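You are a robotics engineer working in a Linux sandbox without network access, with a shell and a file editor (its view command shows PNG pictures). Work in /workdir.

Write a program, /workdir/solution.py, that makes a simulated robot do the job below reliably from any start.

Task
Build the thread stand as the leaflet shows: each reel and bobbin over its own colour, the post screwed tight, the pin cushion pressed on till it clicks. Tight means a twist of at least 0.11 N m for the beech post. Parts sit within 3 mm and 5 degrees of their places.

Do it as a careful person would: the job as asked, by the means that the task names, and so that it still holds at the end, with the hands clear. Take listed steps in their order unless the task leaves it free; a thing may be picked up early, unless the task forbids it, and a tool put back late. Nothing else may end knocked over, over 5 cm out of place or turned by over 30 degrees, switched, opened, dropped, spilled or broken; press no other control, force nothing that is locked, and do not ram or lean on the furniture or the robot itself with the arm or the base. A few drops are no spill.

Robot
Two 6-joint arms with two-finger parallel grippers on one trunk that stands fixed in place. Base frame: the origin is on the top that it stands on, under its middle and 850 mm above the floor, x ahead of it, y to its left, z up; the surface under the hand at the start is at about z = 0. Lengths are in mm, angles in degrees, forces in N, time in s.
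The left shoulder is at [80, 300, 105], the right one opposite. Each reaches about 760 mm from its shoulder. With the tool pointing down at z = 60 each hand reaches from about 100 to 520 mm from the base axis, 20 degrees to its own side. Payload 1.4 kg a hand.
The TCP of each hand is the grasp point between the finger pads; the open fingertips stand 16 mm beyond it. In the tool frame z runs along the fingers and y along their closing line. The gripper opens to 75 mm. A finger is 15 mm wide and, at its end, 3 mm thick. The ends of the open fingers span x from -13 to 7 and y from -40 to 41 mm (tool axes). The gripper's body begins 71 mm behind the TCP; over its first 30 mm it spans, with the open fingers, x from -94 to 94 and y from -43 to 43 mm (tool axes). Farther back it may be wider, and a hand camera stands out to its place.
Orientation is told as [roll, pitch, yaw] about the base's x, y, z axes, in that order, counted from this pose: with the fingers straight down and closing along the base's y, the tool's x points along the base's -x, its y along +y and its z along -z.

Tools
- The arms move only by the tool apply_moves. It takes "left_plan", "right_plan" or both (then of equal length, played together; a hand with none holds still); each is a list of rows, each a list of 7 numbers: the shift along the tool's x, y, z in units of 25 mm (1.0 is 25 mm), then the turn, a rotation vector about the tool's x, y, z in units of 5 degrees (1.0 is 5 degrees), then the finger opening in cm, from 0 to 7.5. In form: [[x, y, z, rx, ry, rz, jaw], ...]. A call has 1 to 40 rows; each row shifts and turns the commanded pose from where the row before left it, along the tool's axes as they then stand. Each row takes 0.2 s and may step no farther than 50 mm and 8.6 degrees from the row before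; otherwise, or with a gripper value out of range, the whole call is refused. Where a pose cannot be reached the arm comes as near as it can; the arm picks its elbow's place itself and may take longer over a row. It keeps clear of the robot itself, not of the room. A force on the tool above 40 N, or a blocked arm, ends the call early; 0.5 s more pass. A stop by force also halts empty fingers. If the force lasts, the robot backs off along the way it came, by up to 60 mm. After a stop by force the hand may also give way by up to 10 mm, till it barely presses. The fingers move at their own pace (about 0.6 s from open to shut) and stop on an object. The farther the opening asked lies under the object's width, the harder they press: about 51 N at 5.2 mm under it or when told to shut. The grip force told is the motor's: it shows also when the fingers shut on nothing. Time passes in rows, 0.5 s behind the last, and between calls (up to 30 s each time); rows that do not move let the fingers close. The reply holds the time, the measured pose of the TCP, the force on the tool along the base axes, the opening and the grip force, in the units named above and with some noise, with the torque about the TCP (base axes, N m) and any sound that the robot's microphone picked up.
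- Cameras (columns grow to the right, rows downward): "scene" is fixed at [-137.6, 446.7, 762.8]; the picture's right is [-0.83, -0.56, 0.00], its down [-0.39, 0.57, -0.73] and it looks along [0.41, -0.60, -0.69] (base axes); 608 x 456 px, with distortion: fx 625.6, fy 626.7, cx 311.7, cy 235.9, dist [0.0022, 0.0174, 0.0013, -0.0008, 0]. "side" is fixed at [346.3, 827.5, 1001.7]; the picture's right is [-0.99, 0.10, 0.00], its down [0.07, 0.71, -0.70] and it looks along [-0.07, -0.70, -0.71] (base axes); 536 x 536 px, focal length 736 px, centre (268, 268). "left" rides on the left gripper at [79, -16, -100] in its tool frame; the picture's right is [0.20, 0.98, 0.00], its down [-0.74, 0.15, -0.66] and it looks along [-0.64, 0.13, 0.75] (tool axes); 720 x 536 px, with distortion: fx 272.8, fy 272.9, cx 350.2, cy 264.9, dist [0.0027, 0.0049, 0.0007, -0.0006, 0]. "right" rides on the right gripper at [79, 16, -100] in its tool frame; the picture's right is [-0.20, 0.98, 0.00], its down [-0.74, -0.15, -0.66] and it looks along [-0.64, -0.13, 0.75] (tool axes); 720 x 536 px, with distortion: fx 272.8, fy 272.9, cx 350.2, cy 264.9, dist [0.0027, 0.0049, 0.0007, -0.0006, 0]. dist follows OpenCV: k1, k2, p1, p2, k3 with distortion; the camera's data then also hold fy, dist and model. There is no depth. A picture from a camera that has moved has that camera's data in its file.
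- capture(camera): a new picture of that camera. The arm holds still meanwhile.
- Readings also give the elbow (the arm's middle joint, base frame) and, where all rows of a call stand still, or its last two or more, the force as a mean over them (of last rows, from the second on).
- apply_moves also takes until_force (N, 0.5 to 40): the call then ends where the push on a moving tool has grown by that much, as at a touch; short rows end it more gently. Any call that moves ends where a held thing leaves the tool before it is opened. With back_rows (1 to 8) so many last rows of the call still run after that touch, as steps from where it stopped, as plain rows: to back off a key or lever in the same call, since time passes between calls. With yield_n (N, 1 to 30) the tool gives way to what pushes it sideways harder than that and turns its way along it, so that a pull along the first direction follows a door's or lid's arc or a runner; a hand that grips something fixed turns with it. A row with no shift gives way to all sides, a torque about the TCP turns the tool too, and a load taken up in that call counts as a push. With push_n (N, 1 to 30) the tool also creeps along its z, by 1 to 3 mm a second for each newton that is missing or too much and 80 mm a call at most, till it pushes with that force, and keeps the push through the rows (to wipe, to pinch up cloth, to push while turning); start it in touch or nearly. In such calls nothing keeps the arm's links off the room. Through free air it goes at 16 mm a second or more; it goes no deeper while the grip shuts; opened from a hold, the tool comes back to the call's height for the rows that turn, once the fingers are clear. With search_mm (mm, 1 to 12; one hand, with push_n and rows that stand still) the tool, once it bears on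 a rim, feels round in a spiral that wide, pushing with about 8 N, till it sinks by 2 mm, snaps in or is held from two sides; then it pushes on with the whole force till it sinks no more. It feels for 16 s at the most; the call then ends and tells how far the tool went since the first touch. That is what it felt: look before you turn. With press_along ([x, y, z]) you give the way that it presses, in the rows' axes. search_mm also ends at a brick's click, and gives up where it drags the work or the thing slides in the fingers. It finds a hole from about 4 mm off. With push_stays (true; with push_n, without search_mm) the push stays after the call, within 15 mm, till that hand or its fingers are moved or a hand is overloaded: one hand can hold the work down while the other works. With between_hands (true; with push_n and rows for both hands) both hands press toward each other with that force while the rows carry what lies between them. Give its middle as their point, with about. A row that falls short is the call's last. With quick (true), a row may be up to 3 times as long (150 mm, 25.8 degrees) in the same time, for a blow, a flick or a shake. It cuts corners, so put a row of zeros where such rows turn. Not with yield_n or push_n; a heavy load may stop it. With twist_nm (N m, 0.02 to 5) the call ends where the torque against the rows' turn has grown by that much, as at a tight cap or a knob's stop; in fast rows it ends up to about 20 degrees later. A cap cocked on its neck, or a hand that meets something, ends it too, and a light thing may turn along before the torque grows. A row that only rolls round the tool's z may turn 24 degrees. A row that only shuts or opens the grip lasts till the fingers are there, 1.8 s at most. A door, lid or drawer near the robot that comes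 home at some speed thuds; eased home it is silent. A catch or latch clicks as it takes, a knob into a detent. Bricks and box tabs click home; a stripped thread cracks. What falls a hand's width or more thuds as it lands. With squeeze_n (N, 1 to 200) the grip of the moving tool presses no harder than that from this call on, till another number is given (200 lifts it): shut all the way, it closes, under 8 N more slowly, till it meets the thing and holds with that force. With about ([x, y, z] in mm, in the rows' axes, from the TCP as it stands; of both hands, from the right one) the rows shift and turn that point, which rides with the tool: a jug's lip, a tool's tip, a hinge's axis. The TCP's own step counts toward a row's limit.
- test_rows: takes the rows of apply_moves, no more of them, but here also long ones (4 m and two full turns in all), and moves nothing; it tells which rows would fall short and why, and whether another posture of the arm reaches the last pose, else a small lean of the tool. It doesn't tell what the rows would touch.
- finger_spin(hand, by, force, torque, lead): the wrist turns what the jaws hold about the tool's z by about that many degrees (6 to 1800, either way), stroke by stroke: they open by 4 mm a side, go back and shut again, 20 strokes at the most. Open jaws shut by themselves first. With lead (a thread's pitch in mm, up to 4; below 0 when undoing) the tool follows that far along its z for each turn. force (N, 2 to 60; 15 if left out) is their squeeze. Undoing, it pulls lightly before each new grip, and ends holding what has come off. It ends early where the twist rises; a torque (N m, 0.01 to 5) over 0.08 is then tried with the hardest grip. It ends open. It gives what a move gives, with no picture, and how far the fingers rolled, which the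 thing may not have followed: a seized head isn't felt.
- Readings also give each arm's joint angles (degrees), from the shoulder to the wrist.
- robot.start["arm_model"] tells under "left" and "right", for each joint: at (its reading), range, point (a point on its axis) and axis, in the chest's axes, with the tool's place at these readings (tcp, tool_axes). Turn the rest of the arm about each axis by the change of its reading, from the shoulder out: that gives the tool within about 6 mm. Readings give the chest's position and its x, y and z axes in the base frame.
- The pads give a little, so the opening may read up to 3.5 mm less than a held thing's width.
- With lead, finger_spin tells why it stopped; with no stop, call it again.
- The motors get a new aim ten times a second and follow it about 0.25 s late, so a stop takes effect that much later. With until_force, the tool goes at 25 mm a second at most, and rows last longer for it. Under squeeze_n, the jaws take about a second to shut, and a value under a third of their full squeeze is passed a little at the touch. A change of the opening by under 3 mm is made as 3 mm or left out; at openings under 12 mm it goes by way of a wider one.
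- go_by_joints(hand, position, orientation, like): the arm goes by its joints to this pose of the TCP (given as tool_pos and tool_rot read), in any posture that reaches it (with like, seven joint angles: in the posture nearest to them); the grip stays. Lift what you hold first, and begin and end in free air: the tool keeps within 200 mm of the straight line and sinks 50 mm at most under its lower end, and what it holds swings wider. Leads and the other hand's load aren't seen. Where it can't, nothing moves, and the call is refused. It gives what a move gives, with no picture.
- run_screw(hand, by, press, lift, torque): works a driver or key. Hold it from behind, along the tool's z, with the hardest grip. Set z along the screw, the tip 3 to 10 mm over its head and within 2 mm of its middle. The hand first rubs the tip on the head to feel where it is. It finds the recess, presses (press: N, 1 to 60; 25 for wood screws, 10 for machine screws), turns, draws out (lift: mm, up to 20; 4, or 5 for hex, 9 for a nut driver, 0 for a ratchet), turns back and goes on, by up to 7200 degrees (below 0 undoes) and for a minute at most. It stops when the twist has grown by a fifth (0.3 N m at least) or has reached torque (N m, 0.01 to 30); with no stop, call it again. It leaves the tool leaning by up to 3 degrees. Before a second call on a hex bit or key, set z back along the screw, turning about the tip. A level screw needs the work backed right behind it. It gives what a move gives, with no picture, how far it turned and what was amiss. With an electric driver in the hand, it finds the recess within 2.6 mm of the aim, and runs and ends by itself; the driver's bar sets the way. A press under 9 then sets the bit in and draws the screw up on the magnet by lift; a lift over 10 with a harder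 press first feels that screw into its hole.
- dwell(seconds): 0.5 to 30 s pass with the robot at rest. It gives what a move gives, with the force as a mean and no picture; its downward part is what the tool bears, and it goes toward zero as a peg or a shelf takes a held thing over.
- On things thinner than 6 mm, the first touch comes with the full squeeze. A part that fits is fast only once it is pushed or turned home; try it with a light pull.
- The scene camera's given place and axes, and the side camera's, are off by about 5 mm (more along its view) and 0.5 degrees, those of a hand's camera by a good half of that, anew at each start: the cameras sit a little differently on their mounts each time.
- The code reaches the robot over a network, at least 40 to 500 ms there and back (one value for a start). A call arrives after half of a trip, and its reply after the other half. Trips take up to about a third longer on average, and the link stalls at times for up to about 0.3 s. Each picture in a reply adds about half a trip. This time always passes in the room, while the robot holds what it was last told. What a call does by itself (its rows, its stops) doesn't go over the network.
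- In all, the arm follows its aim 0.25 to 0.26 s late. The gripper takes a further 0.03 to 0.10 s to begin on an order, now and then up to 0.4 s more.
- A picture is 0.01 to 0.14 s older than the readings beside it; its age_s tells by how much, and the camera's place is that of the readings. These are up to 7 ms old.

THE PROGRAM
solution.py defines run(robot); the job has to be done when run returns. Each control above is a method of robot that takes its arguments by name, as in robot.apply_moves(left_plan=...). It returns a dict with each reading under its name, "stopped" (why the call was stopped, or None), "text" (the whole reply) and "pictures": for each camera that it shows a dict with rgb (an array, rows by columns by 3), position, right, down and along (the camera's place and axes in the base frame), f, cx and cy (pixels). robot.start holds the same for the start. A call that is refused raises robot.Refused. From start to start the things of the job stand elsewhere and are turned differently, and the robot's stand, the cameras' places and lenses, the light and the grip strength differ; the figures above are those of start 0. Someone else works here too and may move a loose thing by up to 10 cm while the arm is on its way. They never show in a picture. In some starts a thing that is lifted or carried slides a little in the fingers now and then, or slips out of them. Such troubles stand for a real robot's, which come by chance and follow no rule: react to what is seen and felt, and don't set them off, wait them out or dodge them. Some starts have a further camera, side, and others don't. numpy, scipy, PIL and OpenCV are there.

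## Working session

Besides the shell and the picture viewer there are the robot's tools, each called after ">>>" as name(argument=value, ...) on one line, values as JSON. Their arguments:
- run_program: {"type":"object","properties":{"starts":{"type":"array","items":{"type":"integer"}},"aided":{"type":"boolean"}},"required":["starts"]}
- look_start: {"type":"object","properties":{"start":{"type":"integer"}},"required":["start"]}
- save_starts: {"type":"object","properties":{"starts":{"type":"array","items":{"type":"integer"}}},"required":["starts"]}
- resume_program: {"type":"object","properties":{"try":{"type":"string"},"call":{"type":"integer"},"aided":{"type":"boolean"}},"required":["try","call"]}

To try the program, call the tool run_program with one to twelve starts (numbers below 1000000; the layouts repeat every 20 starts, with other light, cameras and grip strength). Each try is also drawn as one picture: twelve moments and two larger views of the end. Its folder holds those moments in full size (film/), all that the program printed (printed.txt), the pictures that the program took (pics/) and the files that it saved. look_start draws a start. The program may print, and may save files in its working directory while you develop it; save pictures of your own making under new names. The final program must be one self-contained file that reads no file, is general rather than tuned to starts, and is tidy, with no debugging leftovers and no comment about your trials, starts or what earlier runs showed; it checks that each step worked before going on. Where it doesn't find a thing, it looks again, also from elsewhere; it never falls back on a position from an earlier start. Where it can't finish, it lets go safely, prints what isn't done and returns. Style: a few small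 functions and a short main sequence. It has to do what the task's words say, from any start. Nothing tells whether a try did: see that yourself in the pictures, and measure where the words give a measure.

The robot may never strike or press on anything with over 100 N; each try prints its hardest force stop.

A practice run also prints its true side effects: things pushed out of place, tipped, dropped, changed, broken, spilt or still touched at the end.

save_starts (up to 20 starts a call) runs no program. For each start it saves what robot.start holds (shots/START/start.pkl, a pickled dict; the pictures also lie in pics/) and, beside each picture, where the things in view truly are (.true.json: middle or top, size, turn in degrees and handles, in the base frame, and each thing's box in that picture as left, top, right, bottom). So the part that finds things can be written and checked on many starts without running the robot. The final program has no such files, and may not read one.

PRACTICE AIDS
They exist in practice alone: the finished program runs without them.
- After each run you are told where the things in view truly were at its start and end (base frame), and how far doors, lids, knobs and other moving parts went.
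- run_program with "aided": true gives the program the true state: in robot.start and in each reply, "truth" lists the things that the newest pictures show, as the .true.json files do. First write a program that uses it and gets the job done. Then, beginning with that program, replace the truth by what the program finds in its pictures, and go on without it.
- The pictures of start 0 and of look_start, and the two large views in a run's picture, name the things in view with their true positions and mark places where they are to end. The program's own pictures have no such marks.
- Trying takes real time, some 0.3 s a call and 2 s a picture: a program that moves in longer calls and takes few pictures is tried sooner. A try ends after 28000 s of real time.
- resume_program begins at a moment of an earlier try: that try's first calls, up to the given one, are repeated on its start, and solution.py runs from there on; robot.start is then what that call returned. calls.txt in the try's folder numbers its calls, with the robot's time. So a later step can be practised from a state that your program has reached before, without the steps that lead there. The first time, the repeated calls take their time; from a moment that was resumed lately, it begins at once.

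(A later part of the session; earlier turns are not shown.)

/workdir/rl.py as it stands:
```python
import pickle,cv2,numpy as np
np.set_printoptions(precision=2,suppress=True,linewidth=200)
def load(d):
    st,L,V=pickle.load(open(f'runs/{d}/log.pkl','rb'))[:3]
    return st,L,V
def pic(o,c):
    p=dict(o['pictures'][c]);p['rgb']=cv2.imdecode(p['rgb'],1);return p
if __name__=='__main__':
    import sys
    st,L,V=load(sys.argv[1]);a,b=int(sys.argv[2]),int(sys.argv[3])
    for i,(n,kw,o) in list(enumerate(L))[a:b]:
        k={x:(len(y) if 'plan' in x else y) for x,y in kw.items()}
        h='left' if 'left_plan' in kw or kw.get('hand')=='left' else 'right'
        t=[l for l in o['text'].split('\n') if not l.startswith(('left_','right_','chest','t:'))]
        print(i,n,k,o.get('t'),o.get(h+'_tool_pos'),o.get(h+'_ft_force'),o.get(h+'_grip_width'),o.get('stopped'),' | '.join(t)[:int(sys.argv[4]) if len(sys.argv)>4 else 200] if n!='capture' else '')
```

>>> run_program(starts=[372,393,414,435,456,477,498,519,544,570,583,608])

```text
start 372: the program ran to its end; ended at 1349 s after 666 calls; force stops 0; side effects: none; picture: runs/043_start372/film.png
truly, at the start (base frame, mm): stone stand foot middle [292.0, -50.0, 21.0], turned -89.0 degrees; brass spindle middle [345.0, 232.0, 53.0], turned -90.0 degrees; red cotton reel middle [335.0, -300.0, 25.0], turned -90.0 degrees; red machine bobbin middle [265.0, -250.0, 10.0], turned -90.0 degrees; brass spindle middle [345.0, 187.0, 53.0], turned -90.0 degrees; blue cotton reel middle [335.0, -198.0, 25.0], turned -90.0 degrees; blue machine bobbin middle [265.0, -352.0, 10.0], turned -90.0 degrees; brass spindle middle [345.0, 143.0, 53.0], turned -90.0 degrees; yellow cotton reel middle [335.0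, -352.0, 25.0], turned -90.0 degrees; yellow machine bobbin middle [265.0, -199.0, 10.0], turned -90.0 degrees; brass spindle middle [345.0, 97.0, 53.0], turned -90.0 degrees; green cotton reel middle [335.0, -249.0, 25.0], turned -90.0 degrees; green machine bobbin middle [265.0, -301.0, 10.0], turned -90.0 degrees; beech post middle [268.0, 210.0, 58.0], turned -90.0 degrees; purple pin cushion middle [268.0, 125.0, 22.0], turned -90.0 degrees; reel tray middle [300.0, -275.0, 6.0], turned -90.0 degrees
truly, at the end (base frame, mm): stone stand foot middle [365.0, -48.0, 21.0], turned -89.0 degrees; brass spindle middle [317.0, 0.0, 54.0], turned -133.0 degrees; red cotton reel middle [316.0, -1.0, 57.0], turned -51.0 degrees; red machine bobbin middle [317.0, 0.0, 84.0], turned -54.0 degrees; brass spindle middle [318.0, -96.0, 54.0], turned -131.0 degrees; blue cotton reel middle [317.0, -96.0, 57.0], turned -72.0 degrees; blue machine bobbin middle [318.0, -96.0, 84.0], turned -34.0 degrees; brass spindle middle [413.0, 1.0, 54.0], turned -89.0 degrees; yellow cotton reel middle [414.0, 0.0, 57.0], turned -122.0 degrees; yellow machine bobbin middle [413.0, 1.0, 84.0], turned -75.0 degrees; brass spindle middle [414.0, -95.0, 54.0], turned -100.0 degrees; green cotton reel middle [413.0, -96.0, 57.0], turned -105.0 degrees; green machine bobbin middle [414.0, -95.0, 84.0], turned -58.0 degrees; beech post middle [365.0, -48.0, 83.0], turned -108.0 degrees; purple pin cushion middle [365.0, -48.0, 143.0], turned -115.0 degrees; reel tray middle [300.0, -275.0, 6.0], turned -90.0 degrees
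survey: the views of the foot disagree
The thread stand is built.

start 393: the program ran to its end; ended at 984 s after 612 calls; force stops 0; side effects: none; picture: runs/043_start393/film.png
truly, at the start (base frame, mm): stone stand foot middle [296.0, -64.0, 21.0], turned -94.0 degrees; brass spindle middle [345.0, 232.0, 53.0], turned -90.0 degrees; red cotton reel middle [335.0, -300.0, 25.0], turned -90.0 degrees; red machine bobbin middle [265.0, -250.0, 10.0], turned -90.0 degrees; brass spindle middle [345.0, 187.0, 53.0], turned -90.0 degrees; blue cotton reel middle [335.0, -198.0, 25.0], turned -90.0 degrees; blue machine bobbin middle [265.0, -352.0, 10.0], turned -90.0 degrees; brass spindle middle [345.0, 143.0, 53.0], turned -90.0 degrees; yellow cotton reel middle [335.0, -352.0, 25.0], turned -90.0 degrees; yellow machine bobbin middle [265.0, -199.0, 10.0], turned -90.0 degrees; brass spindle middle [345.0, 97.0, 53.0], turned -90.0 degrees; green cotton reel middle [335.0, -249.0, 25.0], turned -90.0 degrees; green machine bobbin middle [265.0, -301.0, 10.0], turned -90.0 degrees; beech post middle [268.0, 210.0, 58.0], turned -90.0 degrees; purple pin cushion middle [268.0, 125.0, 22.0], turned -90.0 degrees; reel tray middle [300.0, -275.0, 6.0], turned -90.0 degrees
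truly, at the end (base frame, mm): stone stand foot middle [296.0, -64.0, 21.0], turned -94.0 degrees; brass spindle middle [251.0, -14.0, 54.0], turned -139.0 degrees; red cotton reel middle [250.0, -15.0, 57.0], turned -57.0 degrees; red machine bobbin middle [251.0, -14.0, 84.0], turned -49.0 degrees; brass spindle middle [245.0, -110.0, 54.0], turned -140.0 degrees; blue cotton reel middle [245.0, -110.0, 57.0], turned -63.0 degrees; blue machine bobbin middle [245.0, -110.0, 84.0], turned -22.0 degrees; brass spindle middle [347.0, -20.0, 54.0], turned -110.0 degrees; yellow cotton reel middle [347.0, -20.0, 57.0], turned 42.0 degrees; yellow machine bobbin middle [347.0, -20.0, 84.0], turned -71.0 degrees; brass spindle middle [342.0, -115.0, 54.0], turned 150.0 degrees; green cotton reel middle [342.0, -115.0, 57.0], turned -110.0 degrees; green machine bobbin middle [342.0, -115.0, 84.0], turned -56.0 degrees; beech post middle [296.0, -64.0, 83.0], turned -127.0 degrees; purple pin cushion middle [296.0, -64.0, 143.0], turned -97.0 degrees; reel tray middle [300.0, -275.0, 6.0], turned -90.0 degrees
The thread stand is built.

start 414: the program ran to its end; ended at 978 s after 611 calls; force stops 0; side effects: none; picture: runs/043_start414/film.png
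truly, at the start (base frame, mm): stone stand foot middle [311.0, -71.0, 21.0], turned -93.0 degrees; brass spindle middle [345.0, 232.0, 53.0], turned -90.0 degrees; red cotton reel middle [335.0, -300.0, 25.0], turned -90.0 degrees; red machine bobbin middle [265.0, -250.0, 10.0], turned -90.0 degrees; brass spindle middle [345.0, 187.0, 53.0], turned -90.0 degrees; blue cotton reel middle [335.0, -198.0, 25.0], turned -90.0 degrees; blue machine bobbin middle [265.0, -352.0, 10.0], turned -90.0 degrees; brass spindle middle [345.0, 143.0, 53.0], turned -90.0 degrees; yellow cotton reel middle [335.0, -352.0, 25.0], turned -90.0 degrees; yellow machine bobbin middle [265.0, -199.0, 10.0], turned -90.0 degrees; brass spindle middle [345.0, 97.0, 53.0], turned -90.0 degrees; green cotton reel middle [335.0, -249.0, 25.0], turned -90.0 degrees; green machine bobbin middle [265.0, -301.0, 10.0], turned -90.0 degrees; beech post middle [268.0, 210.0, 58.0], turned -90.0 degrees; purple pin cushion middle [268.0, 125.0, 22.0], turned -90.0 degrees; reel tray middle [300.0, -275.0, 6.0], turned -90.0 degrees
truly, at the end (base frame, mm): stone stand foot middle [311.0, -71.0, 21.0], turned -93.0 degrees; brass spindle middle [265.0, -21.0, 54.0], turned -140.0 degrees; red cotton reel middle [264.0, -22.0, 57.0], turned -60.0 degrees; red machine bobbin middle [265.0, -21.0, 84.0], turned -51.0 degrees; brass spindle middle [261.0, -117.0, 54.0], turned -142.0 degrees; blue cotton reel middle [260.0, -117.0, 57.0], turned -67.0 degrees; blue machine bobbin middle [261.0, -117.0, 84.0], turned -32.0 degrees; brass spindle middle [360.0, -25.0, 54.0], turned -107.0 degrees; yellow cotton reel middle [360.0, -26.0, 57.0], turned -36.0 degrees; yellow machine bobbin middle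 [360.0, -25.0, 84.0], turned -72.0 degrees; brass spindle middle [356.0, -121.0, 54.0], turned -99.0 degrees; green cotton reel middle [356.0, -122.0, 57.0], turned -104.0 degrees; green machine bobbin middle [356.0, -121.0, 84.0], turned -59.0 degrees; beech post middle [311.0, -71.0, 83.0], turned -123.0 degrees; purple pin cushion middle [311.0, -71.0, 143.0], turned -111.0 degrees; reel tray middle [300.0, -275.0, 6.0], turned -90.0 degrees
The thread stand is built.

start 435: the program ran to its end; ended at 1052 s after 680 calls; force stops 0; side effects: none; picture: runs/043_start435/film.png
truly, at the start (base frame, mm): stone stand foot middle [294.0, -60.0, 21.0], turned -87.0 degrees; brass spindle middle [345.0, 232.0, 53.0], turned -90.0 degrees; red cotton reel middle [335.0, -300.0, 25.0], turned -90.0 degrees; red machine bobbin middle [265.0, -250.0, 10.0], turned -90.0 degrees; brass spindle middle [345.0, 187.0, 53.0], turned -90.0 degrees; blue cotton reel middle [335.0, -198.0, 25.0], turned -90.0 degrees; blue machine bobbin middle [265.0, -352.0, 10.0], turned -90.0 degrees; brass spindle middle [345.0, 143.0, 53.0], turned -90.0 degrees; yellow cotton reel middle [335.0, -352.0, 25.0], turned -90.0 degrees; yellow machine bobbin middle [265.0, -199.0, 10.0], turned -90.0 degrees; brass spindle middle [345.0, 97.0, 53.0], turned -90.0 degrees; green cotton reel middle [335.0, -249.0, 25.0], turned -90.0 degrees; green machine bobbin middle [265.0, -301.0, 10.0], turned -90.0 degrees; beech post middle [268.0, 210.0, 58.0], turned -90.0 degrees; purple pin cushion middle [268.0, 125.0, 22.0], turned -90.0 degrees; reel tray middle [300.0, -275.0, 6.0], turned -90.0 degrees
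truly, at the end (base frame, mm): stone stand foot middle [294.0, -60.0, 21.0], turned -87.0 degrees; brass spindle middle [244.0, -15.0, 54.0], turned -136.0 degrees; red cotton reel middle [243.0, -15.0, 57.0], turned -44.0 degrees; red machine bobbin middle [244.0, -15.0, 84.0], turned -52.0 degrees; brass spindle middle [249.0, -111.0, 54.0], turned -135.0 degrees; blue cotton reel middle [249.0, -111.0, 57.0], turned -71.0 degrees; blue machine bobbin middle [249.0, -111.0, 84.0], turned -21.0 degrees; brass spindle middle [340.0, -10.0, 54.0], turned -108.0 degrees; yellow cotton reel middle [340.0, -11.0, 57.0], turned -33.0 degrees; yellow machine bobbin middle [340.0, -10.0, 84.0], turned -66.0 degrees; brass spindle middle [344.0, -106.0, 54.0], turned -101.0 degrees; green cotton reel middle [344.0, -107.0, 57.0], turned -55.0 degrees; green machine bobbin middle [344.0, -106.0, 84.0], turned -55.0 degrees; beech post middle [294.0, -60.0, 83.0], turned -125.0 degrees; purple pin cushion middle [294.0, -60.0, 143.0], turned -121.0 degrees; reel tray middle [300.0, -275.0, 6.0], turned -90.0 degrees
green reel over the green ring: the green reel is not where it was
The thread stand is built.

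start 456: the program ran to its end; ended at 1127 s after 698 calls; force stops 0; side effects: none; picture: runs/043_start456/film.png
truly, at the start (base frame, mm): stone stand foot middle [300.0, -50.0, 21.0], turned -90.0 degrees; brass spindle middle [345.0, 232.0, 53.0], turned -90.0 degrees; red cotton reel middle [335.0, -300.0, 25.0], turned -90.0 degrees; red machine bobbin middle [265.0, -250.0, 10.0], turned -90.0 degrees; brass spindle middle [345.0, 187.0, 53.0], turned -90.0 degrees; blue cotton reel middle [335.0, -198.0, 25.0], turned -90.0 degrees; blue machine bobbin middle [265.0, -352.0, 10.0], turned -90.0 degrees; brass spindle middle [345.0, 143.0, 53.0], turned -90.0 degrees; yellow cotton reel middle [335.0, -352.0, 25.0], turned -90.0 degrees; yellow machine bobbin middle [265.0, -199.0, 10.0], turned -90.0 degrees; brass spindle middle [345.0, 97.0, 53.0], turned -90.0 degrees; green cotton reel middle [335.0, -249.0, 25.0], turned -90.0 degrees; green machine bobbin middle [265.0, -301.0, 10.0], turned -90.0 degrees; beech post middle [268.0, 210.0, 58.0], turned -90.0 degrees; purple pin cushion middle [268.0, 125.0, 22.0], turned -90.0 degrees; reel tray middle [300.0, -275.0, 6.0], turned -90.0 degrees
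truly, at the end (base frame, mm): stone stand foot middle [300.0, -50.0, 21.0], turned -90.0 degrees; brass spindle middle [252.0, -2.0, 54.0], turned -139.0 degrees; red cotton reel middle [251.0, -3.0, 57.0], turned -58.0 degrees; red machine bobbin middle [252.0, -2.0, 84.0], turned -50.0 degrees; brass spindle middle [252.0, -98.0, 54.0], turned -137.0 degrees; blue cotton reel middle [251.0, -99.0, 57.0], turned -62.0 degrees; blue machine bobbin middle [252.0, -98.0, 84.0], turned -22.0 degrees; brass spindle middle [348.0, -2.0, 54.0], turned -108.0 degrees; yellow cotton reel middle [347.0, -3.0, 57.0], turned 40.0 degrees; yellow machine bobbin middle [348.0, -2.0, 85.0], turned -65.0 degrees; brass spindle middle [348.0, -98.0, 54.0], turned -100.0 degrees; green cotton reel middle [347.0, -99.0, 57.0], turned -98.0 degrees; green machine bobbin middle [348.0, -98.0, 84.0], turned -52.0 degrees; beech post middle [300.0, -50.0, 83.0], turned -129.0 degrees; purple pin cushion middle [300.0, -50.0, 143.0], turned -84.0 degrees; reel tray middle [300.0, -275.0, 6.0], turned -90.0 degrees
green bobbin over the green ring: the green bobbin is not where it was
The thread stand is built.

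start 477: the program ran to its end; ended at 938 s after 610 calls; force stops 0; side effects: none; picture: runs/043_start477/film.png
truly, at the start (base frame, mm): stone stand foot middle [300.0, -50.0, 21.0], turned -90.0 degrees; brass spindle middle [345.0, 232.0, 53.0], turned -90.0 degrees; red cotton reel middle [335.0, -300.0, 25.0], turned -90.0 degrees; red machine bobbin middle [265.0, -250.0, 10.0], turned -90.0 degrees; brass spindle middle [345.0, 187.0, 53.0], turned -90.0 degrees; blue cotton reel middle [335.0, -198.0, 25.0], turned -90.0 degrees; blue machine bobbin middle [265.0, -352.0, 10.0], turned -90.0 degrees; brass spindle middle [345.0, 143.0, 53.0], turned -90.0 degrees; yellow cotton reel middle [335.0, -352.0, 25.0], turned -90.0 degrees; yellow machine bobbin middle [265.0, -199.0, 10.0], turned -90.0 degrees; brass spindle middle [345.0, 97.0, 53.0], turned -90.0 degrees; green cotton reel middle [335.0, -249.0, 25.0], turned -90.0 degrees; green machine bobbin middle [265.0, -301.0, 10.0], turned -90.0 degrees; beech post middle [268.0, 210.0, 58.0], turned -90.0 degrees; purple pin cushion middle [268.0, 125.0, 22.0], turned -90.0 degrees; reel tray middle [300.0, -275.0, 6.0], turned -90.0 degrees
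truly, at the end (base frame, mm): stone stand foot middle [300.0, -50.0, 21.0], turned -90.0 degrees; brass spindle middle [252.0, -3.0, 54.0], turned -139.0 degrees; red cotton reel middle [251.0, -3.0, 57.0], turned -57.0 degrees; red machine bobbin middle [252.0, -3.0, 84.0], turned -49.0 degrees; brass spindle middle [252.0, -98.0, 54.0], turned -136.0 degrees; blue cotton reel middle [251.0, -99.0, 57.0], turned -63.0 degrees; blue machine bobbin middle [252.0, -98.0, 84.0], turned -27.0 degrees; brass spindle middle [348.0, -1.0, 54.0], turned -106.0 degrees; yellow cotton reel middle [348.0, -1.0, 57.0], turned 40.0 degrees; yellow machine bobbin middle [348.0, -2.0, 84.0], turned -68.0 degrees; brass spindle middle [348.0, -98.0, 54.0], turned -94.0 degrees; green cotton reel middle [348.0, -98.0, 57.0], turned -99.0 degrees; green machine bobbin middle [348.0, -98.0, 84.0], turned -54.0 degrees; beech post middle [300.0, -50.0, 83.0], turned -123.0 degrees; purple pin cushion middle [300.0, -50.0, 143.0], turned -96.0 degrees; reel tray middle [300.0, -275.0, 6.0], turned -90.0 degrees
The thread stand is built.

start 498: the program ran to its end; ended at 1197 s after 695 calls; force stops 0; side effects: none; picture: runs/043_start498/film.png
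truly, at the start (base frame, mm): stone stand foot middle [300.0, -50.0, 21.0], turned -90.0 degrees; brass spindle middle [345.0, 232.0, 53.0], turned -90.0 degrees; red cotton reel middle [335.0, -300.0, 25.0], turned -90.0 degrees; red machine bobbin middle [265.0, -250.0, 10.0], turned -90.0 degrees; brass spindle middle [345.0, 187.0, 53.0], turned -90.0 degrees; blue cotton reel middle [335.0, -198.0, 25.0], turned -90.0 degrees; blue machine bobbin middle [265.0, -352.0, 10.0], turned -90.0 degrees; brass spindle middle [345.0, 143.0, 53.0], turned -90.0 degrees; yellow cotton reel middle [335.0, -352.0, 25.0], turned -90.0 degrees; yellow machine bobbin middle [265.0, -199.0, 10.0], turned -90.0 degrees; brass spindle middle [345.0, 97.0, 53.0], turned -90.0 degrees; green cotton reel middle [335.0, -249.0, 25.0], turned -90.0 degrees; green machine bobbin middle [265.0, -301.0, 10.0], turned -90.0 degrees; beech post middle [268.0, 210.0, 58.0], turned -90.0 degrees; purple pin cushion middle [268.0, 125.0, 22.0], turned -90.0 degrees; reel tray middle [300.0, -275.0, 6.0], turned -90.0 degrees
truly, at the end (base frame, mm): stone stand foot middle [300.0, -50.0, 21.0], turned -90.0 degrees; brass spindle middle [252.0, -2.0, 54.0], turned -139.0 degrees; red cotton reel middle [252.0, -2.0, 57.0], turned -50.0 degrees; red machine bobbin middle [252.0, -2.0, 84.0], turned -54.0 degrees; brass spindle middle [252.0, -98.0, 54.0], turned -135.0 degrees; blue cotton reel middle [252.0, -99.0, 57.0], turned -67.0 degrees; blue machine bobbin middle [252.0, -98.0, 84.0], turned -31.0 degrees; brass spindle middle [348.0, -2.0, 54.0], turned -98.0 degrees; yellow cotton reel middle [348.0, -2.0, 57.0], turned -64.0 degrees; yellow machine bobbin middle [348.0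, -2.0, 84.0], turned -68.0 degrees; brass spindle middle [348.0, -98.0, 54.0], turned -99.0 degrees; green cotton reel middle [348.0, -99.0, 57.0], turned -102.0 degrees; green machine bobbin middle [348.0, -98.0, 84.0], turned -57.0 degrees; beech post middle [300.0, -50.0, 83.0], turned -124.0 degrees; purple pin cushion middle [300.0, -50.0, 143.0], turned -96.0 degrees; reel tray middle [300.0, -275.0, 6.0], turned -90.0 degrees
The thread stand is built.

start 519: the program ran to its end; ended at 1013 s after 652 calls; force stops 0; side effects: none; picture: runs/043_start519/film.png
truly, at the start (base frame, mm): stone stand foot middle [300.0, -50.0, 21.0], turned -90.0 degrees; brass spindle middle [345.0, 232.0, 53.0], turned -90.0 degrees; red cotton reel middle [335.0, -300.0, 25.0], turned -90.0 degrees; red machine bobbin middle [265.0, -250.0, 10.0], turned -90.0 degrees; brass spindle middle [345.0, 187.0, 53.0], turned -90.0 degrees; blue cotton reel middle [335.0, -198.0, 25.0], turned -90.0 degrees; blue machine bobbin middle [265.0, -352.0, 10.0], turned -90.0 degrees; brass spindle middle [345.0, 143.0, 53.0], turned -90.0 degrees; yellow cotton reel middle [335.0, -352.0, 25.0], turned -90.0 degrees; yellow machine bobbin middle [265.0, -199.0, 10.0], turned -90.0 degrees; brass spindle middle [345.0, 97.0, 53.0], turned -90.0 degrees; green cotton reel middle [335.0, -249.0, 25.0], turned -90.0 degrees; green machine bobbin middle [265.0, -301.0, 10.0], turned -90.0 degrees; beech post middle [268.0, 210.0, 58.0], turned -90.0 degrees; purple pin cushion middle [268.0, 125.0, 22.0], turned -90.0 degrees; reel tray middle [300.0, -275.0, 6.0], turned -90.0 degrees
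truly, at the end (base frame, mm): stone stand foot middle [300.0, -50.0, 21.0], turned -90.0 degrees; brass spindle middle [251.0, -2.0, 54.0], turned -135.0 degrees; red cotton reel middle [251.0, -3.0, 57.0], turned -47.0 degrees; red machine bobbin middle [251.0, -2.0, 84.0], turned -48.0 degrees; brass spindle middle [252.0, -98.0, 54.0], turned -133.0 degrees; blue cotton reel middle [252.0, -99.0, 57.0], turned -65.0 degrees; blue machine bobbin middle [252.0, -98.0, 84.0], turned -31.0 degrees; brass spindle middle [348.0, -2.0, 54.0], turned -108.0 degrees; yellow cotton reel middle [347.0, -2.0, 57.0], turned 49.0 degrees; yellow machine bobbin middle [348.0, -2.0, 84.0], turned -69.0 degrees; brass spindle middle [348.0, -98.0, 54.0], turned -94.0 degrees; green cotton reel middle [347.0, -98.0, 57.0], turned -100.0 degrees; green machine bobbin middle [348.0, -98.0, 84.0], turned -56.0 degrees; beech post middle [300.0, -50.0, 83.0], turned -123.0 degrees; purple pin cushion middle [300.0, -50.0, 143.0], turned -96.0 degrees; reel tray middle [300.0, -275.0, 6.0], turned -90.0 degrees
The thread stand is built.

start 544: the program ran to its end; ended at 1163 s after 608 calls; force stops 0; side effects: none; picture: runs/043_start544/film.png
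truly, at the start (base frame, mm): stone stand foot middle [310.0, -146.0, 21.0], turned -88.0 degrees; brass spindle middle [337.0, 138.0, 53.0], turned -88.0 degrees; red cotton reel middle [335.0, -400.0, 25.0], turned -90.0 degrees; red machine bobbin middle [265.0, -350.0, 10.0], turned -90.0 degrees; brass spindle middle [338.0, 93.0, 53.0], turned -88.0 degrees; blue cotton reel middle [335.0, -298.0, 25.0], turned -90.0 degrees; blue machine bobbin middle [265.0, -452.0, 10.0], turned -90.0 degrees; brass spindle middle [340.0, 48.0, 53.0], turned -88.0 degrees; yellow cotton reel middle [335.0, -452.0, 25.0], turned -90.0 degrees; yellow machine bobbin middle [265.0, -299.0, 10.0], turned -90.0 degrees; brass spindle middle [341.0, 3.0, 53.0], turned -88.0 degrees; green cotton reel middle [335.0, -349.0, 25.0], turned -90.0 degrees; green machine bobbin middle [265.0, -401.0, 10.0], turned -90.0 degrees; beech post middle [261.0, 114.0, 58.0], turned -88.0 degrees; purple pin cushion middle [263.0, 29.0, 22.0], turned -88.0 degrees; spindle tray middle [294.0, 70.0, 13.0], turned -88.0 degrees
truly, at the end (base frame, mm): stone stand foot middle [311.0, -146.0, 21.0], turned -88.0 degrees; brass spindle middle [261.0, -99.0, 54.0], turned -98.0 degrees; red cotton reel middle [260.0, -100.0, 57.0], turned -31.0 degrees; red machine bobbin middle [261.0, -99.0, 84.0], turned -21.0 degrees; brass spindle middle [265.0, -195.0, 54.0], turned -102.0 degrees; blue cotton reel middle [265.0, -195.0, 57.0], turned -61.0 degrees; blue machine bobbin middle [265.0, -195.0, 84.0], turned -23.0 degrees; brass spindle middle [357.0, -96.0, 54.0], turned -155.0 degrees; yellow cotton reel middle [358.0, -96.0, 57.0], turned -36.0 degrees; yellow machine bobbin middle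 [357.0, -96.0, 84.0], turned -54.0 degrees; brass spindle middle [360.0, -192.0, 54.0], turned -93.0 degrees; green cotton reel middle [360.0, -192.0, 57.0], turned 37.0 degrees; green machine bobbin middle [360.0, -192.0, 84.0], turned -44.0 degrees; beech post middle [311.0, -146.0, 83.0], turned -121.0 degrees; purple pin cushion middle [311.0, -146.0, 143.0], turned -104.0 degrees; reel tray middle [300.0, -375.0, 6.0], turned -90.0 degrees
The thread stand is built.

start 570: the program ran to its end; ended at 1148 s after 626 calls; force stops 0; side effects: none; picture: runs/043_start570/film.png
truly, at the start (base frame, mm): stone stand foot middle [303.0, -118.0, 21.0], turned -96.0 degrees; brass spindle middle [345.0, 182.0, 53.0], turned -90.0 degrees; red cotton reel middle [335.0, -350.0, 25.0], turned -90.0 degrees; red machine bobbin middle [265.0, -300.0, 10.0], turned -90.0 degrees; brass spindle middle [345.0, 137.0, 53.0], turned -90.0 degrees; blue cotton reel middle [335.0, -248.0, 25.0], turned -90.0 degrees; blue machine bobbin middle [265.0, -402.0, 10.0], turned -90.0 degrees; brass spindle middle [345.0, 93.0, 53.0], turned -90.0 degrees; yellow cotton reel middle [335.0, -402.0, 25.0], turned -90.0 degrees; yellow machine bobbin middle [265.0, -249.0, 10.0], turned -90.0 degrees; brass spindle middle [345.0, 47.0, 53.0], turned -90.0 degrees; green cotton reel middle [335.0, -299.0, 25.0], turned -90.0 degrees; green machine bobbin middle [265.0, -351.0, 10.0], turned -90.0 degrees; beech post middle [268.0, 160.0, 58.0], turned -90.0 degrees; purple pin cushion middle [268.0, 75.0, 22.0], turned -90.0 degrees; reel tray middle [300.0, -325.0, 6.0], turned -90.0 degrees
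truly, at the end (base frame, mm): stone stand foot middle [303.0, -118.0, 21.0], turned -96.0 degrees; brass spindle middle [259.0, -66.0, 54.0], turned -138.0 degrees; red cotton reel middle [259.0, -66.0, 57.0], turned -28.0 degrees; red machine bobbin middle [259.0, -66.0, 84.0], turned -41.0 degrees; brass spindle middle [250.0, -162.0, 54.0], turned -101.0 degrees; blue cotton reel middle [250.0, -162.0, 57.0], turned -77.0 degrees; blue machine bobbin middle [250.0, -162.0, 84.0], turned -32.0 degrees; brass spindle middle [355.0, -75.0, 54.0], turned -97.0 degrees; yellow cotton reel middle [354.0, -76.0, 57.0], turned -48.0 degrees; yellow machine bobbin middle [355.0, -75.0, 84.0], turned -72.0 degrees; brass spindle middle [346.0, -170.0, 54.0], turned -117.0 degrees; green cotton reel middle [347.0, -170.0, 57.0], turned -109.0 degrees; green machine bobbin middle [346.0, -170.0, 84.0], turned -50.0 degrees; beech post middle [303.0, -118.0, 83.0], turned -119.0 degrees; purple pin cushion middle [303.0, -118.0, 143.0], turned -113.0 degrees; reel tray middle [300.0, -325.0, 6.0], turned -90.0 degrees
The thread stand is built.

start 583: the program ran to its end; ended at 1019 s after 642 calls; force stops 0; side effects: none; picture: runs/043_start583/film.png
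truly, at the start (base frame, mm): stone stand foot middle [299.0, -69.0, 21.0], turned -93.0 degrees; brass spindle middle [345.0, 232.0, 53.0], turned -90.0 degrees; red cotton reel middle [335.0, -300.0, 25.0], turned -90.0 degrees; red machine bobbin middle [265.0, -250.0, 10.0], turned -90.0 degrees; brass spindle middle [345.0, 187.0, 53.0], turned -90.0 degrees; blue cotton reel middle [335.0, -198.0, 25.0], turned -90.0 degrees; blue machine bobbin middle [265.0, -352.0, 10.0], turned -90.0 degrees; brass spindle middle [345.0, 143.0, 53.0], turned -90.0 degrees; yellow cotton reel middle [335.0, -352.0, 25.0], turned -90.0 degrees; yellow machine bobbin middle [265.0, -199.0, 10.0], turned -90.0 degrees; brass spindle middle [345.0, 97.0, 53.0], turned -90.0 degrees; green cotton reel middle [335.0, -249.0, 25.0], turned -90.0 degrees; green machine bobbin middle [265.0, -301.0, 10.0], turned -90.0 degrees; beech post middle [268.0, 210.0, 58.0], turned -90.0 degrees; purple pin cushion middle [268.0, 125.0, 22.0], turned -90.0 degrees; reel tray middle [300.0, -275.0, 6.0], turned -90.0 degrees
truly, at the end (base frame, mm): stone stand foot middle [299.0, -68.0, 21.0], turned -93.0 degrees; brass spindle middle [254.0, -18.0, 54.0], turned -141.0 degrees; red cotton reel middle [253.0, -19.0, 57.0], turned -60.0 degrees; red machine bobbin middle [254.0, -18.0, 84.0], turned -54.0 degrees; brass spindle middle [249.0, -115.0, 54.0], turned -138.0 degrees; blue cotton reel middle [248.0, -115.0, 57.0], turned -64.0 degrees; blue machine bobbin middle [249.0, -115.0, 84.0], turned -27.0 degrees; brass spindle middle [349.0, -23.0, 54.0], turned -109.0 degrees; yellow cotton reel middle [349.0, -24.0, 57.0], turned 37.0 degrees; yellow machine bobbin middle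 [349.0, -23.0, 84.0], turned -69.0 degrees; brass spindle middle [345.0, -119.0, 54.0], turned -102.0 degrees; green cotton reel middle [345.0, -119.0, 57.0], turned -101.0 degrees; green machine bobbin middle [345.0, -119.0, 84.0], turned -56.0 degrees; beech post middle [299.0, -68.0, 83.0], turned -124.0 degrees; purple pin cushion middle [299.0, -68.0, 143.0], turned -122.0 degrees; reel tray middle [300.0, -275.0, 6.0], turned -90.0 degrees
The thread stand is built.

start 608: the program ran to its end; ended at 1092 s after 632 calls; force stops 0; side effects: none; picture: runs/043_start608/film.png
truly, at the start (base frame, mm): stone stand foot middle [297.0, -51.0, 21.0], turned -83.0 degrees; brass spindle middle [345.0, 232.0, 53.0], turned -90.0 degrees; red cotton reel middle [335.0, -300.0, 25.0], turned -90.0 degrees; red machine bobbin middle [265.0, -250.0, 10.0], turned -90.0 degrees; brass spindle middle [345.0, 187.0, 53.0], turned -90.0 degrees; blue cotton reel middle [335.0, -198.0, 25.0], turned -90.0 degrees; blue machine bobbin middle [265.0, -352.0, 10.0], turned -90.0 degrees; brass spindle middle [345.0, 143.0, 53.0], turned -90.0 degrees; yellow cotton reel middle [335.0, -352.0, 25.0], turned -90.0 degrees; yellow machine bobbin middle [265.0, -199.0, 10.0], turned -90.0 degrees; brass spindle middle [345.0, 97.0, 53.0], turned -90.0 degrees; green cotton reel middle [335.0, -249.0, 25.0], turned -90.0 degrees; green machine bobbin middle [265.0, -301.0, 10.0], turned -90.0 degrees; beech post middle [268.0, 210.0, 58.0], turned -90.0 degrees; purple pin cushion middle [268.0, 125.0, 22.0], turned -90.0 degrees; reel tray middle [300.0, -275.0, 6.0], turned -90.0 degrees
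truly, at the end (base frame, mm): stone stand foot middle [297.0, -51.0, 21.0], turned -83.0 degrees; brass spindle middle [244.0, -10.0, 54.0], turned -176.0 degrees; red cotton reel middle [243.0, -10.0, 57.0], turned -41.0 degrees; red machine bobbin middle [244.0, -10.0, 84.0], turned -45.0 degrees; brass spindle middle [255.0, -105.0, 54.0], turned -125.0 degrees; blue cotton reel middle [255.0, -105.0, 57.0], turned -62.0 degrees; blue machine bobbin middle [255.0, -105.0, 84.0], turned -23.0 degrees; brass spindle middle [339.0, 2.0, 54.0], turned -108.0 degrees; yellow cotton reel middle [339.0, 2.0, 57.0], turned -42.0 degrees; yellow machine bobbin middle [339.0, 2.0, 84.0], turned -67.0 degrees; brass spindle middle [351.0, -93.0, 54.0], turned -98.0 degrees; green cotton reel middle [350.0, -94.0, 57.0], turned -96.0 degrees; green machine bobbin middle [351.0, -93.0, 84.0], turned -52.0 degrees; beech post middle [297.0, -51.0, 83.0], turned -123.0 degrees; purple pin cushion middle [297.0, -51.0, 143.0], turned -84.0 degrees; reel tray middle [300.0, -275.0, 6.0], turned -90.0 degrees
The thread stand is built.
```

```bash
cd /workdir; ls runs/043_start435 runs/043_start435/film | head -40; for s in 372 393 414 435 456 477 498 519 544 570 583 608; do echo "== $s $(grep -c finger_spin runs/043_start$s/calls.txt) $(grep -i -e snap -e click -e thud -e crack runs/043_start$s/calls.txt | head -3 | cut -c1-120)"; done; grep finger_spin runs/043_start435/calls.txt | cut -c1-200
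```

```text
runs/043_start435:
calls.txt
film
film.png
pics
printed.txt
solution.py

runs/043_start435/film:
00_0s.png
01_28s.png
02_62s.png
03_85s.png
04_142s.png
05_205s.png
06_352s.png
07_436s.png
08_538s.png
09_676s.png
10_878s.png
11_1052s.png
== 372 9 
== 393 6 
== 414 6 
== 435 6 
== 456 6 
== 477 6 
== 498 6 
== 519 6 
== 544 9 
== 570 7 
== 583 6 
== 608 6 
104 204.9 s finger_spin
110 240.7 s finger_spin
116 275.6 s finger_spin
122 311.3 s finger_spin
128 330.9 s finger_spin
134 352.4 s finger_spin
```

View /workdir/runs/043_start372/film.png

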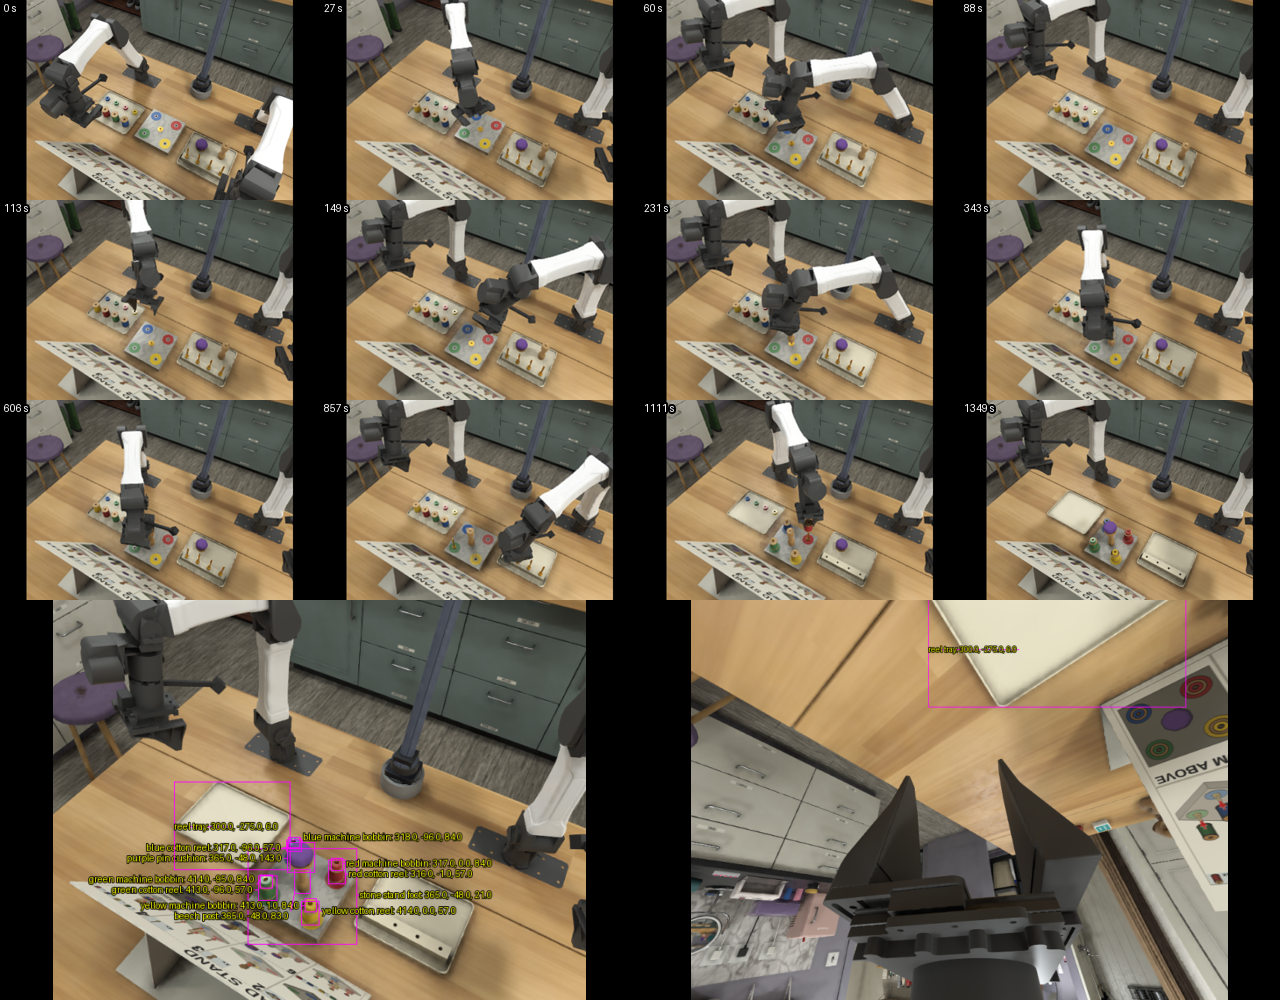

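```bash
cd /workdir; grep finger_spin runs/043_start372/calls.txt runs/043_start570/calls.txt runs/043_start544/calls.txt; python3 - <<'P'
from rl import *
import glob
for d in ['041_start2004','041_start204','041_start288','042_start183','029_start10']:
    st,L,V=load(d);print(d)
    for i,(n,kw,o) in enumerate(L):
        if n=='finger_spin':
            nxt=next(x[2] for x in L[i+1:] if x[0]=='capture')
            T={t['name']:t for t in nxt['truth']};p=T.get('beech post');f=T.get('stone stand foot')
            print('  ',i,o['fingers rolled'],p and (p['centre'][2],p['yaw']),f and f['yaw'],[l for l in o['text'].split('\n') if 'roll' in l or 'torque asked' in l or 'twist' in l][-1][:230])
P
```

```text
runs/043_start372/calls.txt:165 296.0 s finger_spin
runs/043_start372/calls.txt:172 342.6 s finger_spin
runs/043_start372/calls.txt:179 390.5 s finger_spin
runs/043_start372/calls.txt:186 448.9 s finger_spin
runs/043_start372/calls.txt:193 515.5 s finger_spin
runs/043_start372/calls.txt:200 605.5 s finger_spin
runs/043_start372/calls.txt:207 681.8 s finger_spin
runs/043_start372/calls.txt:214 772.4 s finger_spin
runs/043_start372/calls.txt:220 796.2 s finger_spin
runs/043_start570/calls.txt:95 211.7 s finger_spin
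runs/043_start570/calls.txt:101 248.7 s finger_spin
runs/043_start570/calls.txt:107 286.6 s finger_spin
runs/043_start570/calls.txt:113 324.2 s finger_spin
runs/043_start570/calls.txt:119 372.9 s finger_spin
runs/043_start570/calls.txt:125 392.9 s finger_spin
runs/043_start570/calls.txt:131 415.3 s finger_spin
runs/043_start544/calls.txt:86 199.4 s finger_spin
runs/043_start544/calls.txt:92 236.2 s finger_spin
runs/043_start544/calls.txt:98 273.6 s finger_spin
runs/043_start544/calls.txt:104 311.4 s finger_spin
runs/043_start544/calls.txt:110 388.2 s finger_spin
runs/043_start544/calls.txt:117 420.2 s finger_spin
runs/043_start544/calls.txt:123 440.2 s finger_spin
runs/043_start544/calls.txt:129 464.3 s finger_spin
runs/043_start544/calls.txt:135 483.4 s finger_spin
041_start2004
   93 360.0 (86.0, -115.0) -88.0 fingers rolled: 360.0
   99 360.0 (85.0, -105.0) -88.0 fingers rolled: 360.0
   105 360.0 (84.0, -94.0) -88.0 fingers rolled: 360.0
   111 360.0 (83.0, -87.0) -88.0 fingers rolled: 360.0
   117 43.0 (83.0, -119.0) -88.0 stopped: the twist at the wrist rose to the torque asked for
   123 5.0 (83.0, -115.0) -88.0 stopped: the twist at the wrist rose to the torque asked for
041_start204
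   99 360.0 (86.0, -115.0) -88.0 fingers rolled: 360.0
   105 360.0 (85.0, -106.0) -88.0 fingers rolled: 360.0
   111 360.0 (84.0, -98.0) -88.0 fingers rolled: 360.0
   117 360.0 (83.0, -93.0) -88.0 fingers rolled: 360.0
   123 24.0 (83.0, -121.0) -88.0 stopped: the twist at the wrist rose to the torque asked for
   129 1.0 (83.0, -120.0) -88.0 stopped: the twist at the wrist rose to the torque asked for
041_start288
   159 360.0 (86.0, -113.0) -80.0 fingers rolled: 360.0
   166 281.0 (85.0, -27.0) -80.0 fingers rolled: 281.0
   173 280.0 (84.0, 57.0) -80.0 fingers rolled: 280.0
   180 360.0 (83.0, 67.0) -80.0 fingers rolled: 360.0
   186 160.0 (83.0, -90.0) -80.0 fingers rolled: 160.0
   193 14.0 (83.0, -115.0) -80.0 stopped: the twist at the wrist rose to the torque asked for
   199 0.0 (83.0, -115.0) -80.0 stopped: the twist at the wrist rose to the torque asked for
042_start183
   98 360.0 (86.0, -111.0) -93.0 fingers rolled: 360.0
   104 360.0 (85.0, -105.0) -93.0 fingers rolled: 360.0
   110 360.0 (84.0, -95.0) -93.0 fingers rolled: 360.0
   116 360.0 (83.0, -81.0) -93.0 fingers rolled: 360.0
   122 59.0 (83.0, -121.0) -93.0 stopped: the twist at the wrist rose to the torque asked for
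   128 4.0 (83.0, -124.0) -93.0 stopped: the twist at the wrist rose to the torque asked for
029_start10
   81 360.0 (86.0, -117.0) -96.0 fingers rolled: 360.0
   87 360.0 (85.0, -110.0) -96.0 fingers rolled: 360.0
   93 360.0 (84.0, -97.0) -96.0 fingers rolled: 360.0
   99 360.0 (83.0, -86.0) -96.0 fingers rolled: 360.0
   105 44.0 (83.0, -119.0) -96.0 stopped: the twist at the wrist rose to the torque asked for
   111 24.0 (83.0, -119.0) -96.0 stopped: the twist at the wrist rose to the torque asked for
   117 6.0 (83.0, -119.0) -96.0 stopped: the twist at the wrist rose to the torque asked for
```

```bash
cd /workdir && grep -n finger_spin runs/041_start2019/calls.txt runs/041_start1012/calls.txt; sed -n 112,120p runs/041_start2019/calls.txt; cat > xt1.py <<'E'
import numpy as np
HAND='right'
def yaws(o):
    T={t['name']:t for t in o['truth']};return T['beech post']['yaw']-T['stone stand foot']['yaw'],T['stone stand foot']['yaw'],T['beech post']['centre'][2]
def run(robot):
    def mv(rz,n=1,jaw=0.0):
        return robot.apply_moves(**{HAND+'_plan':[[0,0,0,0,0,rz/5/n,jaw]]*n+[[0,0,0,0,0,0,jaw]]*3})
    o=mv(0,4);print('shut',o[HAND+'_grip_width'],o[HAND+'_ft_torque'],o[HAND+'_ft_force'],yaws(robot.capture(camera='scene')))
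    for i in range(34):
        o=mv(2,2);y=yaws(robot.capture(camera='scene'))
        print(i,o[HAND+'_tool_rot'][2],o[HAND+'_ft_torque'],o[HAND+'_ft_force'],y,o.get('heard',''))
        if abs(o[HAND+'_ft_torque'][2])>0.45: break
    o=mv(0,3,4.0);print('open',yaws(robot.capture(camera='scene')))
E
cp xt1.py solution.py; python3 - <<'P'
from rl import *
st,L,V=load('041_start2019')
for i,(n,kw,o) in enumerate(L):
    if n=='finger_spin':
        nxt=next(x[2] for x in L[i+1:] if x[0]=='capture')
        T={t['name']:t for t in nxt['truth']};p=T.get('beech post');f=T.get('stone stand foot')
        print(i,kw['hand'],o['fingers rolled'],p['yaw']-f['yaw'],o['text'].split('\n')[-3:])
P
```

```text
runs/041_start2019/calls.txt:105:105 228.5 s finger_spin
runs/041_start2019/calls.txt:111:111 266.5 s finger_spin
runs/041_start2019/calls.txt:117:117 303.9 s finger_spin
runs/041_start2019/calls.txt:123:123 340.8 s finger_spin
runs/041_start2019/calls.txt:129:129 362.6 s finger_spin
runs/041_start2019/calls.txt:135:135 386.2 s finger_spin
runs/041_start1012/calls.txt:96:96 205.7 s finger_spin
runs/041_start1012/calls.txt:102:102 242.3 s finger_spin
runs/041_start1012/calls.txt:108:108 278.7 s finger_spin
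runs/041_start1012/calls.txt:114:114 314.0 s finger_spin
runs/041_start1012/calls.txt:120:120 352.7 s finger_spin
runs/041_start1012/calls.txt:126:126 372.3 s finger_spin
112 267.5 s go_by_joints
113 269.1 s apply_moves
114 269.4 s capture
115 270.9 s apply_moves
116 272.3 s apply_moves
117 303.9 s finger_spin
118 304.9 s go_by_joints
119 306.6 s apply_moves
120 306.9 s capture
104 right 360.0 -22.0 ['chest axes: [[1.0, 0.0, 0.0], [0.0, 1.0, 0.0], [0.0, 0.0, 1.0]]', 'fingers rolled: 360.0', 'strokes: 4']
110 right 360.0 -15.0 ['chest axes: [[1.0, 0.0, 0.0], [0.0, 1.0, 0.0], [0.0, 0.0, 1.0]]', 'fingers rolled: 360.0', 'strokes: 4']
116 right 360.0 -7.0 ['chest axes: [[1.0, 0.0, 0.0], [0.0, 1.0, 0.0], [0.0, 0.0, 1.0]]', 'fingers rolled: 360.0', 'strokes: 4']
122 right 360.0 6.0 ['chest axes: [[1.0, 0.0, 0.0], [0.0, 1.0, 0.0], [0.0, 0.0, 1.0]]', 'fingers rolled: 360.0', 'strokes: 4']
128 right 23.0 -32.0 ['fingers rolled: 23.0', 'strokes: 2', 'stopped: the twist at the wrist rose to the torque asked for']
134 right 0.0 -32.0 ['fingers rolled: 0.0', 'strokes: 2', 'stopped: the twist at the wrist rose to the torque asked for']
```

>>> resume_program(try="041_start2019", call=128, aided=true)

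```text
start 2019: the program ran to its end; ended at 399 s after 46 calls; force stops 0; side effects: none; picture: runs/044_start2019/film.png
truly, at the start (base frame, mm): stone stand foot middle [300.0, -50.0, 21.0], turned -90.0 degrees; brass spindle middle [345.0, 232.0, 53.0], turned -90.0 degrees; red cotton reel middle [335.0, -300.0, 25.0], turned -90.0 degrees; red machine bobbin middle [265.0, -250.0, 10.0], turned -90.0 degrees; brass spindle middle [345.0, 187.0, 53.0], turned -90.0 degrees; blue cotton reel middle [335.0, -198.0, 25.0], turned -90.0 degrees; blue machine bobbin middle [265.0, -352.0, 10.0], turned -90.0 degrees; brass spindle middle [345.0, 143.0, 53.0], turned -90.0 degrees; yellow cotton reel middle [335.0, -352.0, 25.0], turned -90.0 degrees; yellow machine bobbin middle [265.0, -199.0, 10.0], turned -90.0 degrees; brass spindle middle [345.0, 97.0, 53.0], turned -90.0 degrees; green cotton reel middle [335.0, -249.0, 25.0], turned -90.0 degrees; green machine bobbin middle [265.0, -301.0, 10.0], turned -90.0 degrees; beech post middle [268.0, 210.0, 58.0], turned -90.0 degrees; purple pin cushion middle [268.0, 125.0, 22.0], turned -90.0 degrees; reel tray middle [300.0, -275.0, 6.0], turned -90.0 degrees
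truly, at the end (base frame, mm): stone stand foot middle [300.0, -50.0, 21.0], turned -90.0 degrees; brass spindle middle [345.0, 232.0, 53.0], turned -90.0 degrees; red cotton reel middle [335.0, -300.0, 25.0], turned -90.0 degrees; red machine bobbin middle [265.0, -250.0, 10.0], turned -90.0 degrees; brass spindle middle [345.0, 187.0, 53.0], turned -90.0 degrees; blue cotton reel middle [335.0, -198.0, 25.0], turned -90.0 degrees; blue machine bobbin middle [265.0, -352.0, 10.0], turned -90.0 degrees; brass spindle middle [345.0, 142.0, 53.0], turned -90.0 degrees; yellow cotton reel middle [335.0, -352.0, 25.0], turned -90.0 degrees; yellow machine bobbin middle [265.0, -199.0, 10.0], turned -90.0 degrees; brass spindle middle [345.0, 97.0, 53.0], turned -90.0 degrees; green cotton reel middle [335.0, -249.0, 25.0], turned -90.0 degrees; green machine bobbin middle [265.0, -301.0, 10.0], turned -90.0 degrees; beech post middle [300.0, -50.0, 83.0], turned -122.0 degrees; purple pin cushion middle [268.0, 125.0, 22.0], turned -90.0 degrees; spindle tray middle [300.0, 165.0, 13.0], turned -90.0 degrees
shut 25.2 [0.04, 0.07, 0.04] [1.7, 0.9, 1.3] (6.0, -90.0, 83.0)
0 44.8 [0.11, 0.11, 0.05] [2.5, 0.6, 0.8] (5.0, -90.0, 83.0) 
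1 42.7 [0.13, 0.1, 0.04] [0.3, 0.6, 0.4] (3.0, -90.0, 83.0) 
2 40.6 [0.18, 0.13, 0.08] [0.8, 0.6, 1.1] (1.0, -90.0, 83.0) 
3 38.6 [0.15, 0.07, 0.05] [1.7, 1.1, 1.7] (-1.0, -90.0, 83.0) 
4 36.6 [0.17, 0.09, 0.06] [1.3, 2.2, 0.8] (-3.0, -90.0, 83.0) 
5 34.9 [0.2, 0.09, 0.06] [1.8, 1.9, 0.9] (-5.0, -90.0, 83.0) 
6 32.9 [0.31, 0.02, 0.06] [0.8, 1.2, 1.1] (-7.0, -90.0, 83.0) 
7 31.0 [0.34, -0.02, 0.08] [1.9, 1.3, 2.0] (-9.0, -90.0, 83.0) 
8 29.2 [0.22, 0.01, 0.11] [1.4, 0.9, 1.1] (-10.0, -90.0, 83.0) 
9 27.1 [0.02, 0.15, 0.14] [3.8, 1.8, 3.6] (-13.0, -90.0, 83.0) 
10 25.3 [0.28, 0.08, 0.15] [1.8, 0.6, 1.6] (-14.0, -90.0, 83.0) 
11 23.4 [0.23, -0.06, 0.17] [1.3, 1.4, 2.5] (-16.0, -90.0, 83.0) 
12 21.4 [0.16, 0.15, 0.18] [0.9, 1.0, 0.0] (-18.0, -90.0, 83.0) 
13 19.6 [0.3, -0.07, 0.16] [0.9, 0.2, 0.7] (-20.0, -90.0, 83.0) 
14 18.0 [0.52, 0.0, 0.2] [1.0, 0.8, 0.9] (-22.0, -90.0, 83.0) 
15 15.7 [0.28, 0.07, 0.22] [1.3, 1.8, 2.0] (-24.0, -90.0, 83.0) 
16 14.0 [0.49, -0.02, 0.2] [1.5, 0.8, 1.4] (-26.0, -90.0, 83.0) 
17 11.9 [0.24, 0.13, 0.27] [1.6, 0.1, 0.3] (-28.0, -90.0, 83.0) 
18 9.8 [0.06, 0.22, 0.22] [3.4, 2.0, 1.3] (-30.0, -90.0, 83.0) 
19 8.1 [0.51, -0.09, 0.28] [1.9, 0.9, 1.4] (-32.0, -90.0, 83.0) 
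20 7.0 [-0.16, 0.13, 0.53] [3.0, 2.2, 1.4] (-32.0, -90.0, 83.0) 
open (-32.0, -90.0, 83.0)
```

```bash
cd /workdir && cat > xt2.py <<'E'
import numpy as np
HAND='right'
def yaws(o):
    T={t['name']:t for t in o['truth']};return T['beech post']['yaw']-T['stone stand foot']['yaw'],T['stone stand foot']['yaw']
def run(robot):
    def mv(rz,n=1,jaw=0.0,rest=8):
        return robot.apply_moves(**{HAND+'_plan':[[0,0,0,0,0,rz/5/n,jaw]]*n+[[0,0,0,0,0,0,jaw]]*rest})
    print(robot.start['text'][-200:],yaws(robot.capture(camera='scene')))
    mv(0,2,4.3);mv(-14,4,4.3)
    print('free air',[mv(2,2,4.3)[HAND+'_ft_torque'][2] for i in range(7)])
    o=mv(0,4);print('shut',o[HAND+'_grip_width'],o[HAND+'_ft_torque'],o[HAND+'_ft_force'],yaws(robot.capture(camera='scene')))
    for i in range(20):
        o=mv(2,2);y=yaws(robot.capture(camera='scene'))
        print(i,o[HAND+'_tool_rot'],o[HAND+'_ft_torque'],o[HAND+'_ft_force'],y,o.get('heard',''))
        if abs(o[HAND+'_ft_torque'][2])>0.45: break
    o=mv(0,3,4.0);print('open',yaws(robot.capture(camera='scene')))
E
cp xt2.py solution.py; sed -n 212,224p runs/043_start372/calls.txt
```

```text
212 695.3 s apply_moves
213 696.4 s apply_moves
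214 772.4 s finger_spin
215 773.2 s go_by_joints
216 780.4 s apply_moves
217 780.4 s capture
218 781.9 s apply_moves
219 783.0 s apply_moves
220 796.2 s finger_spin
221 796.9 s go_by_joints
222 798.9 s apply_moves
223 798.9 s capture
224 802.5 s apply_moves
```

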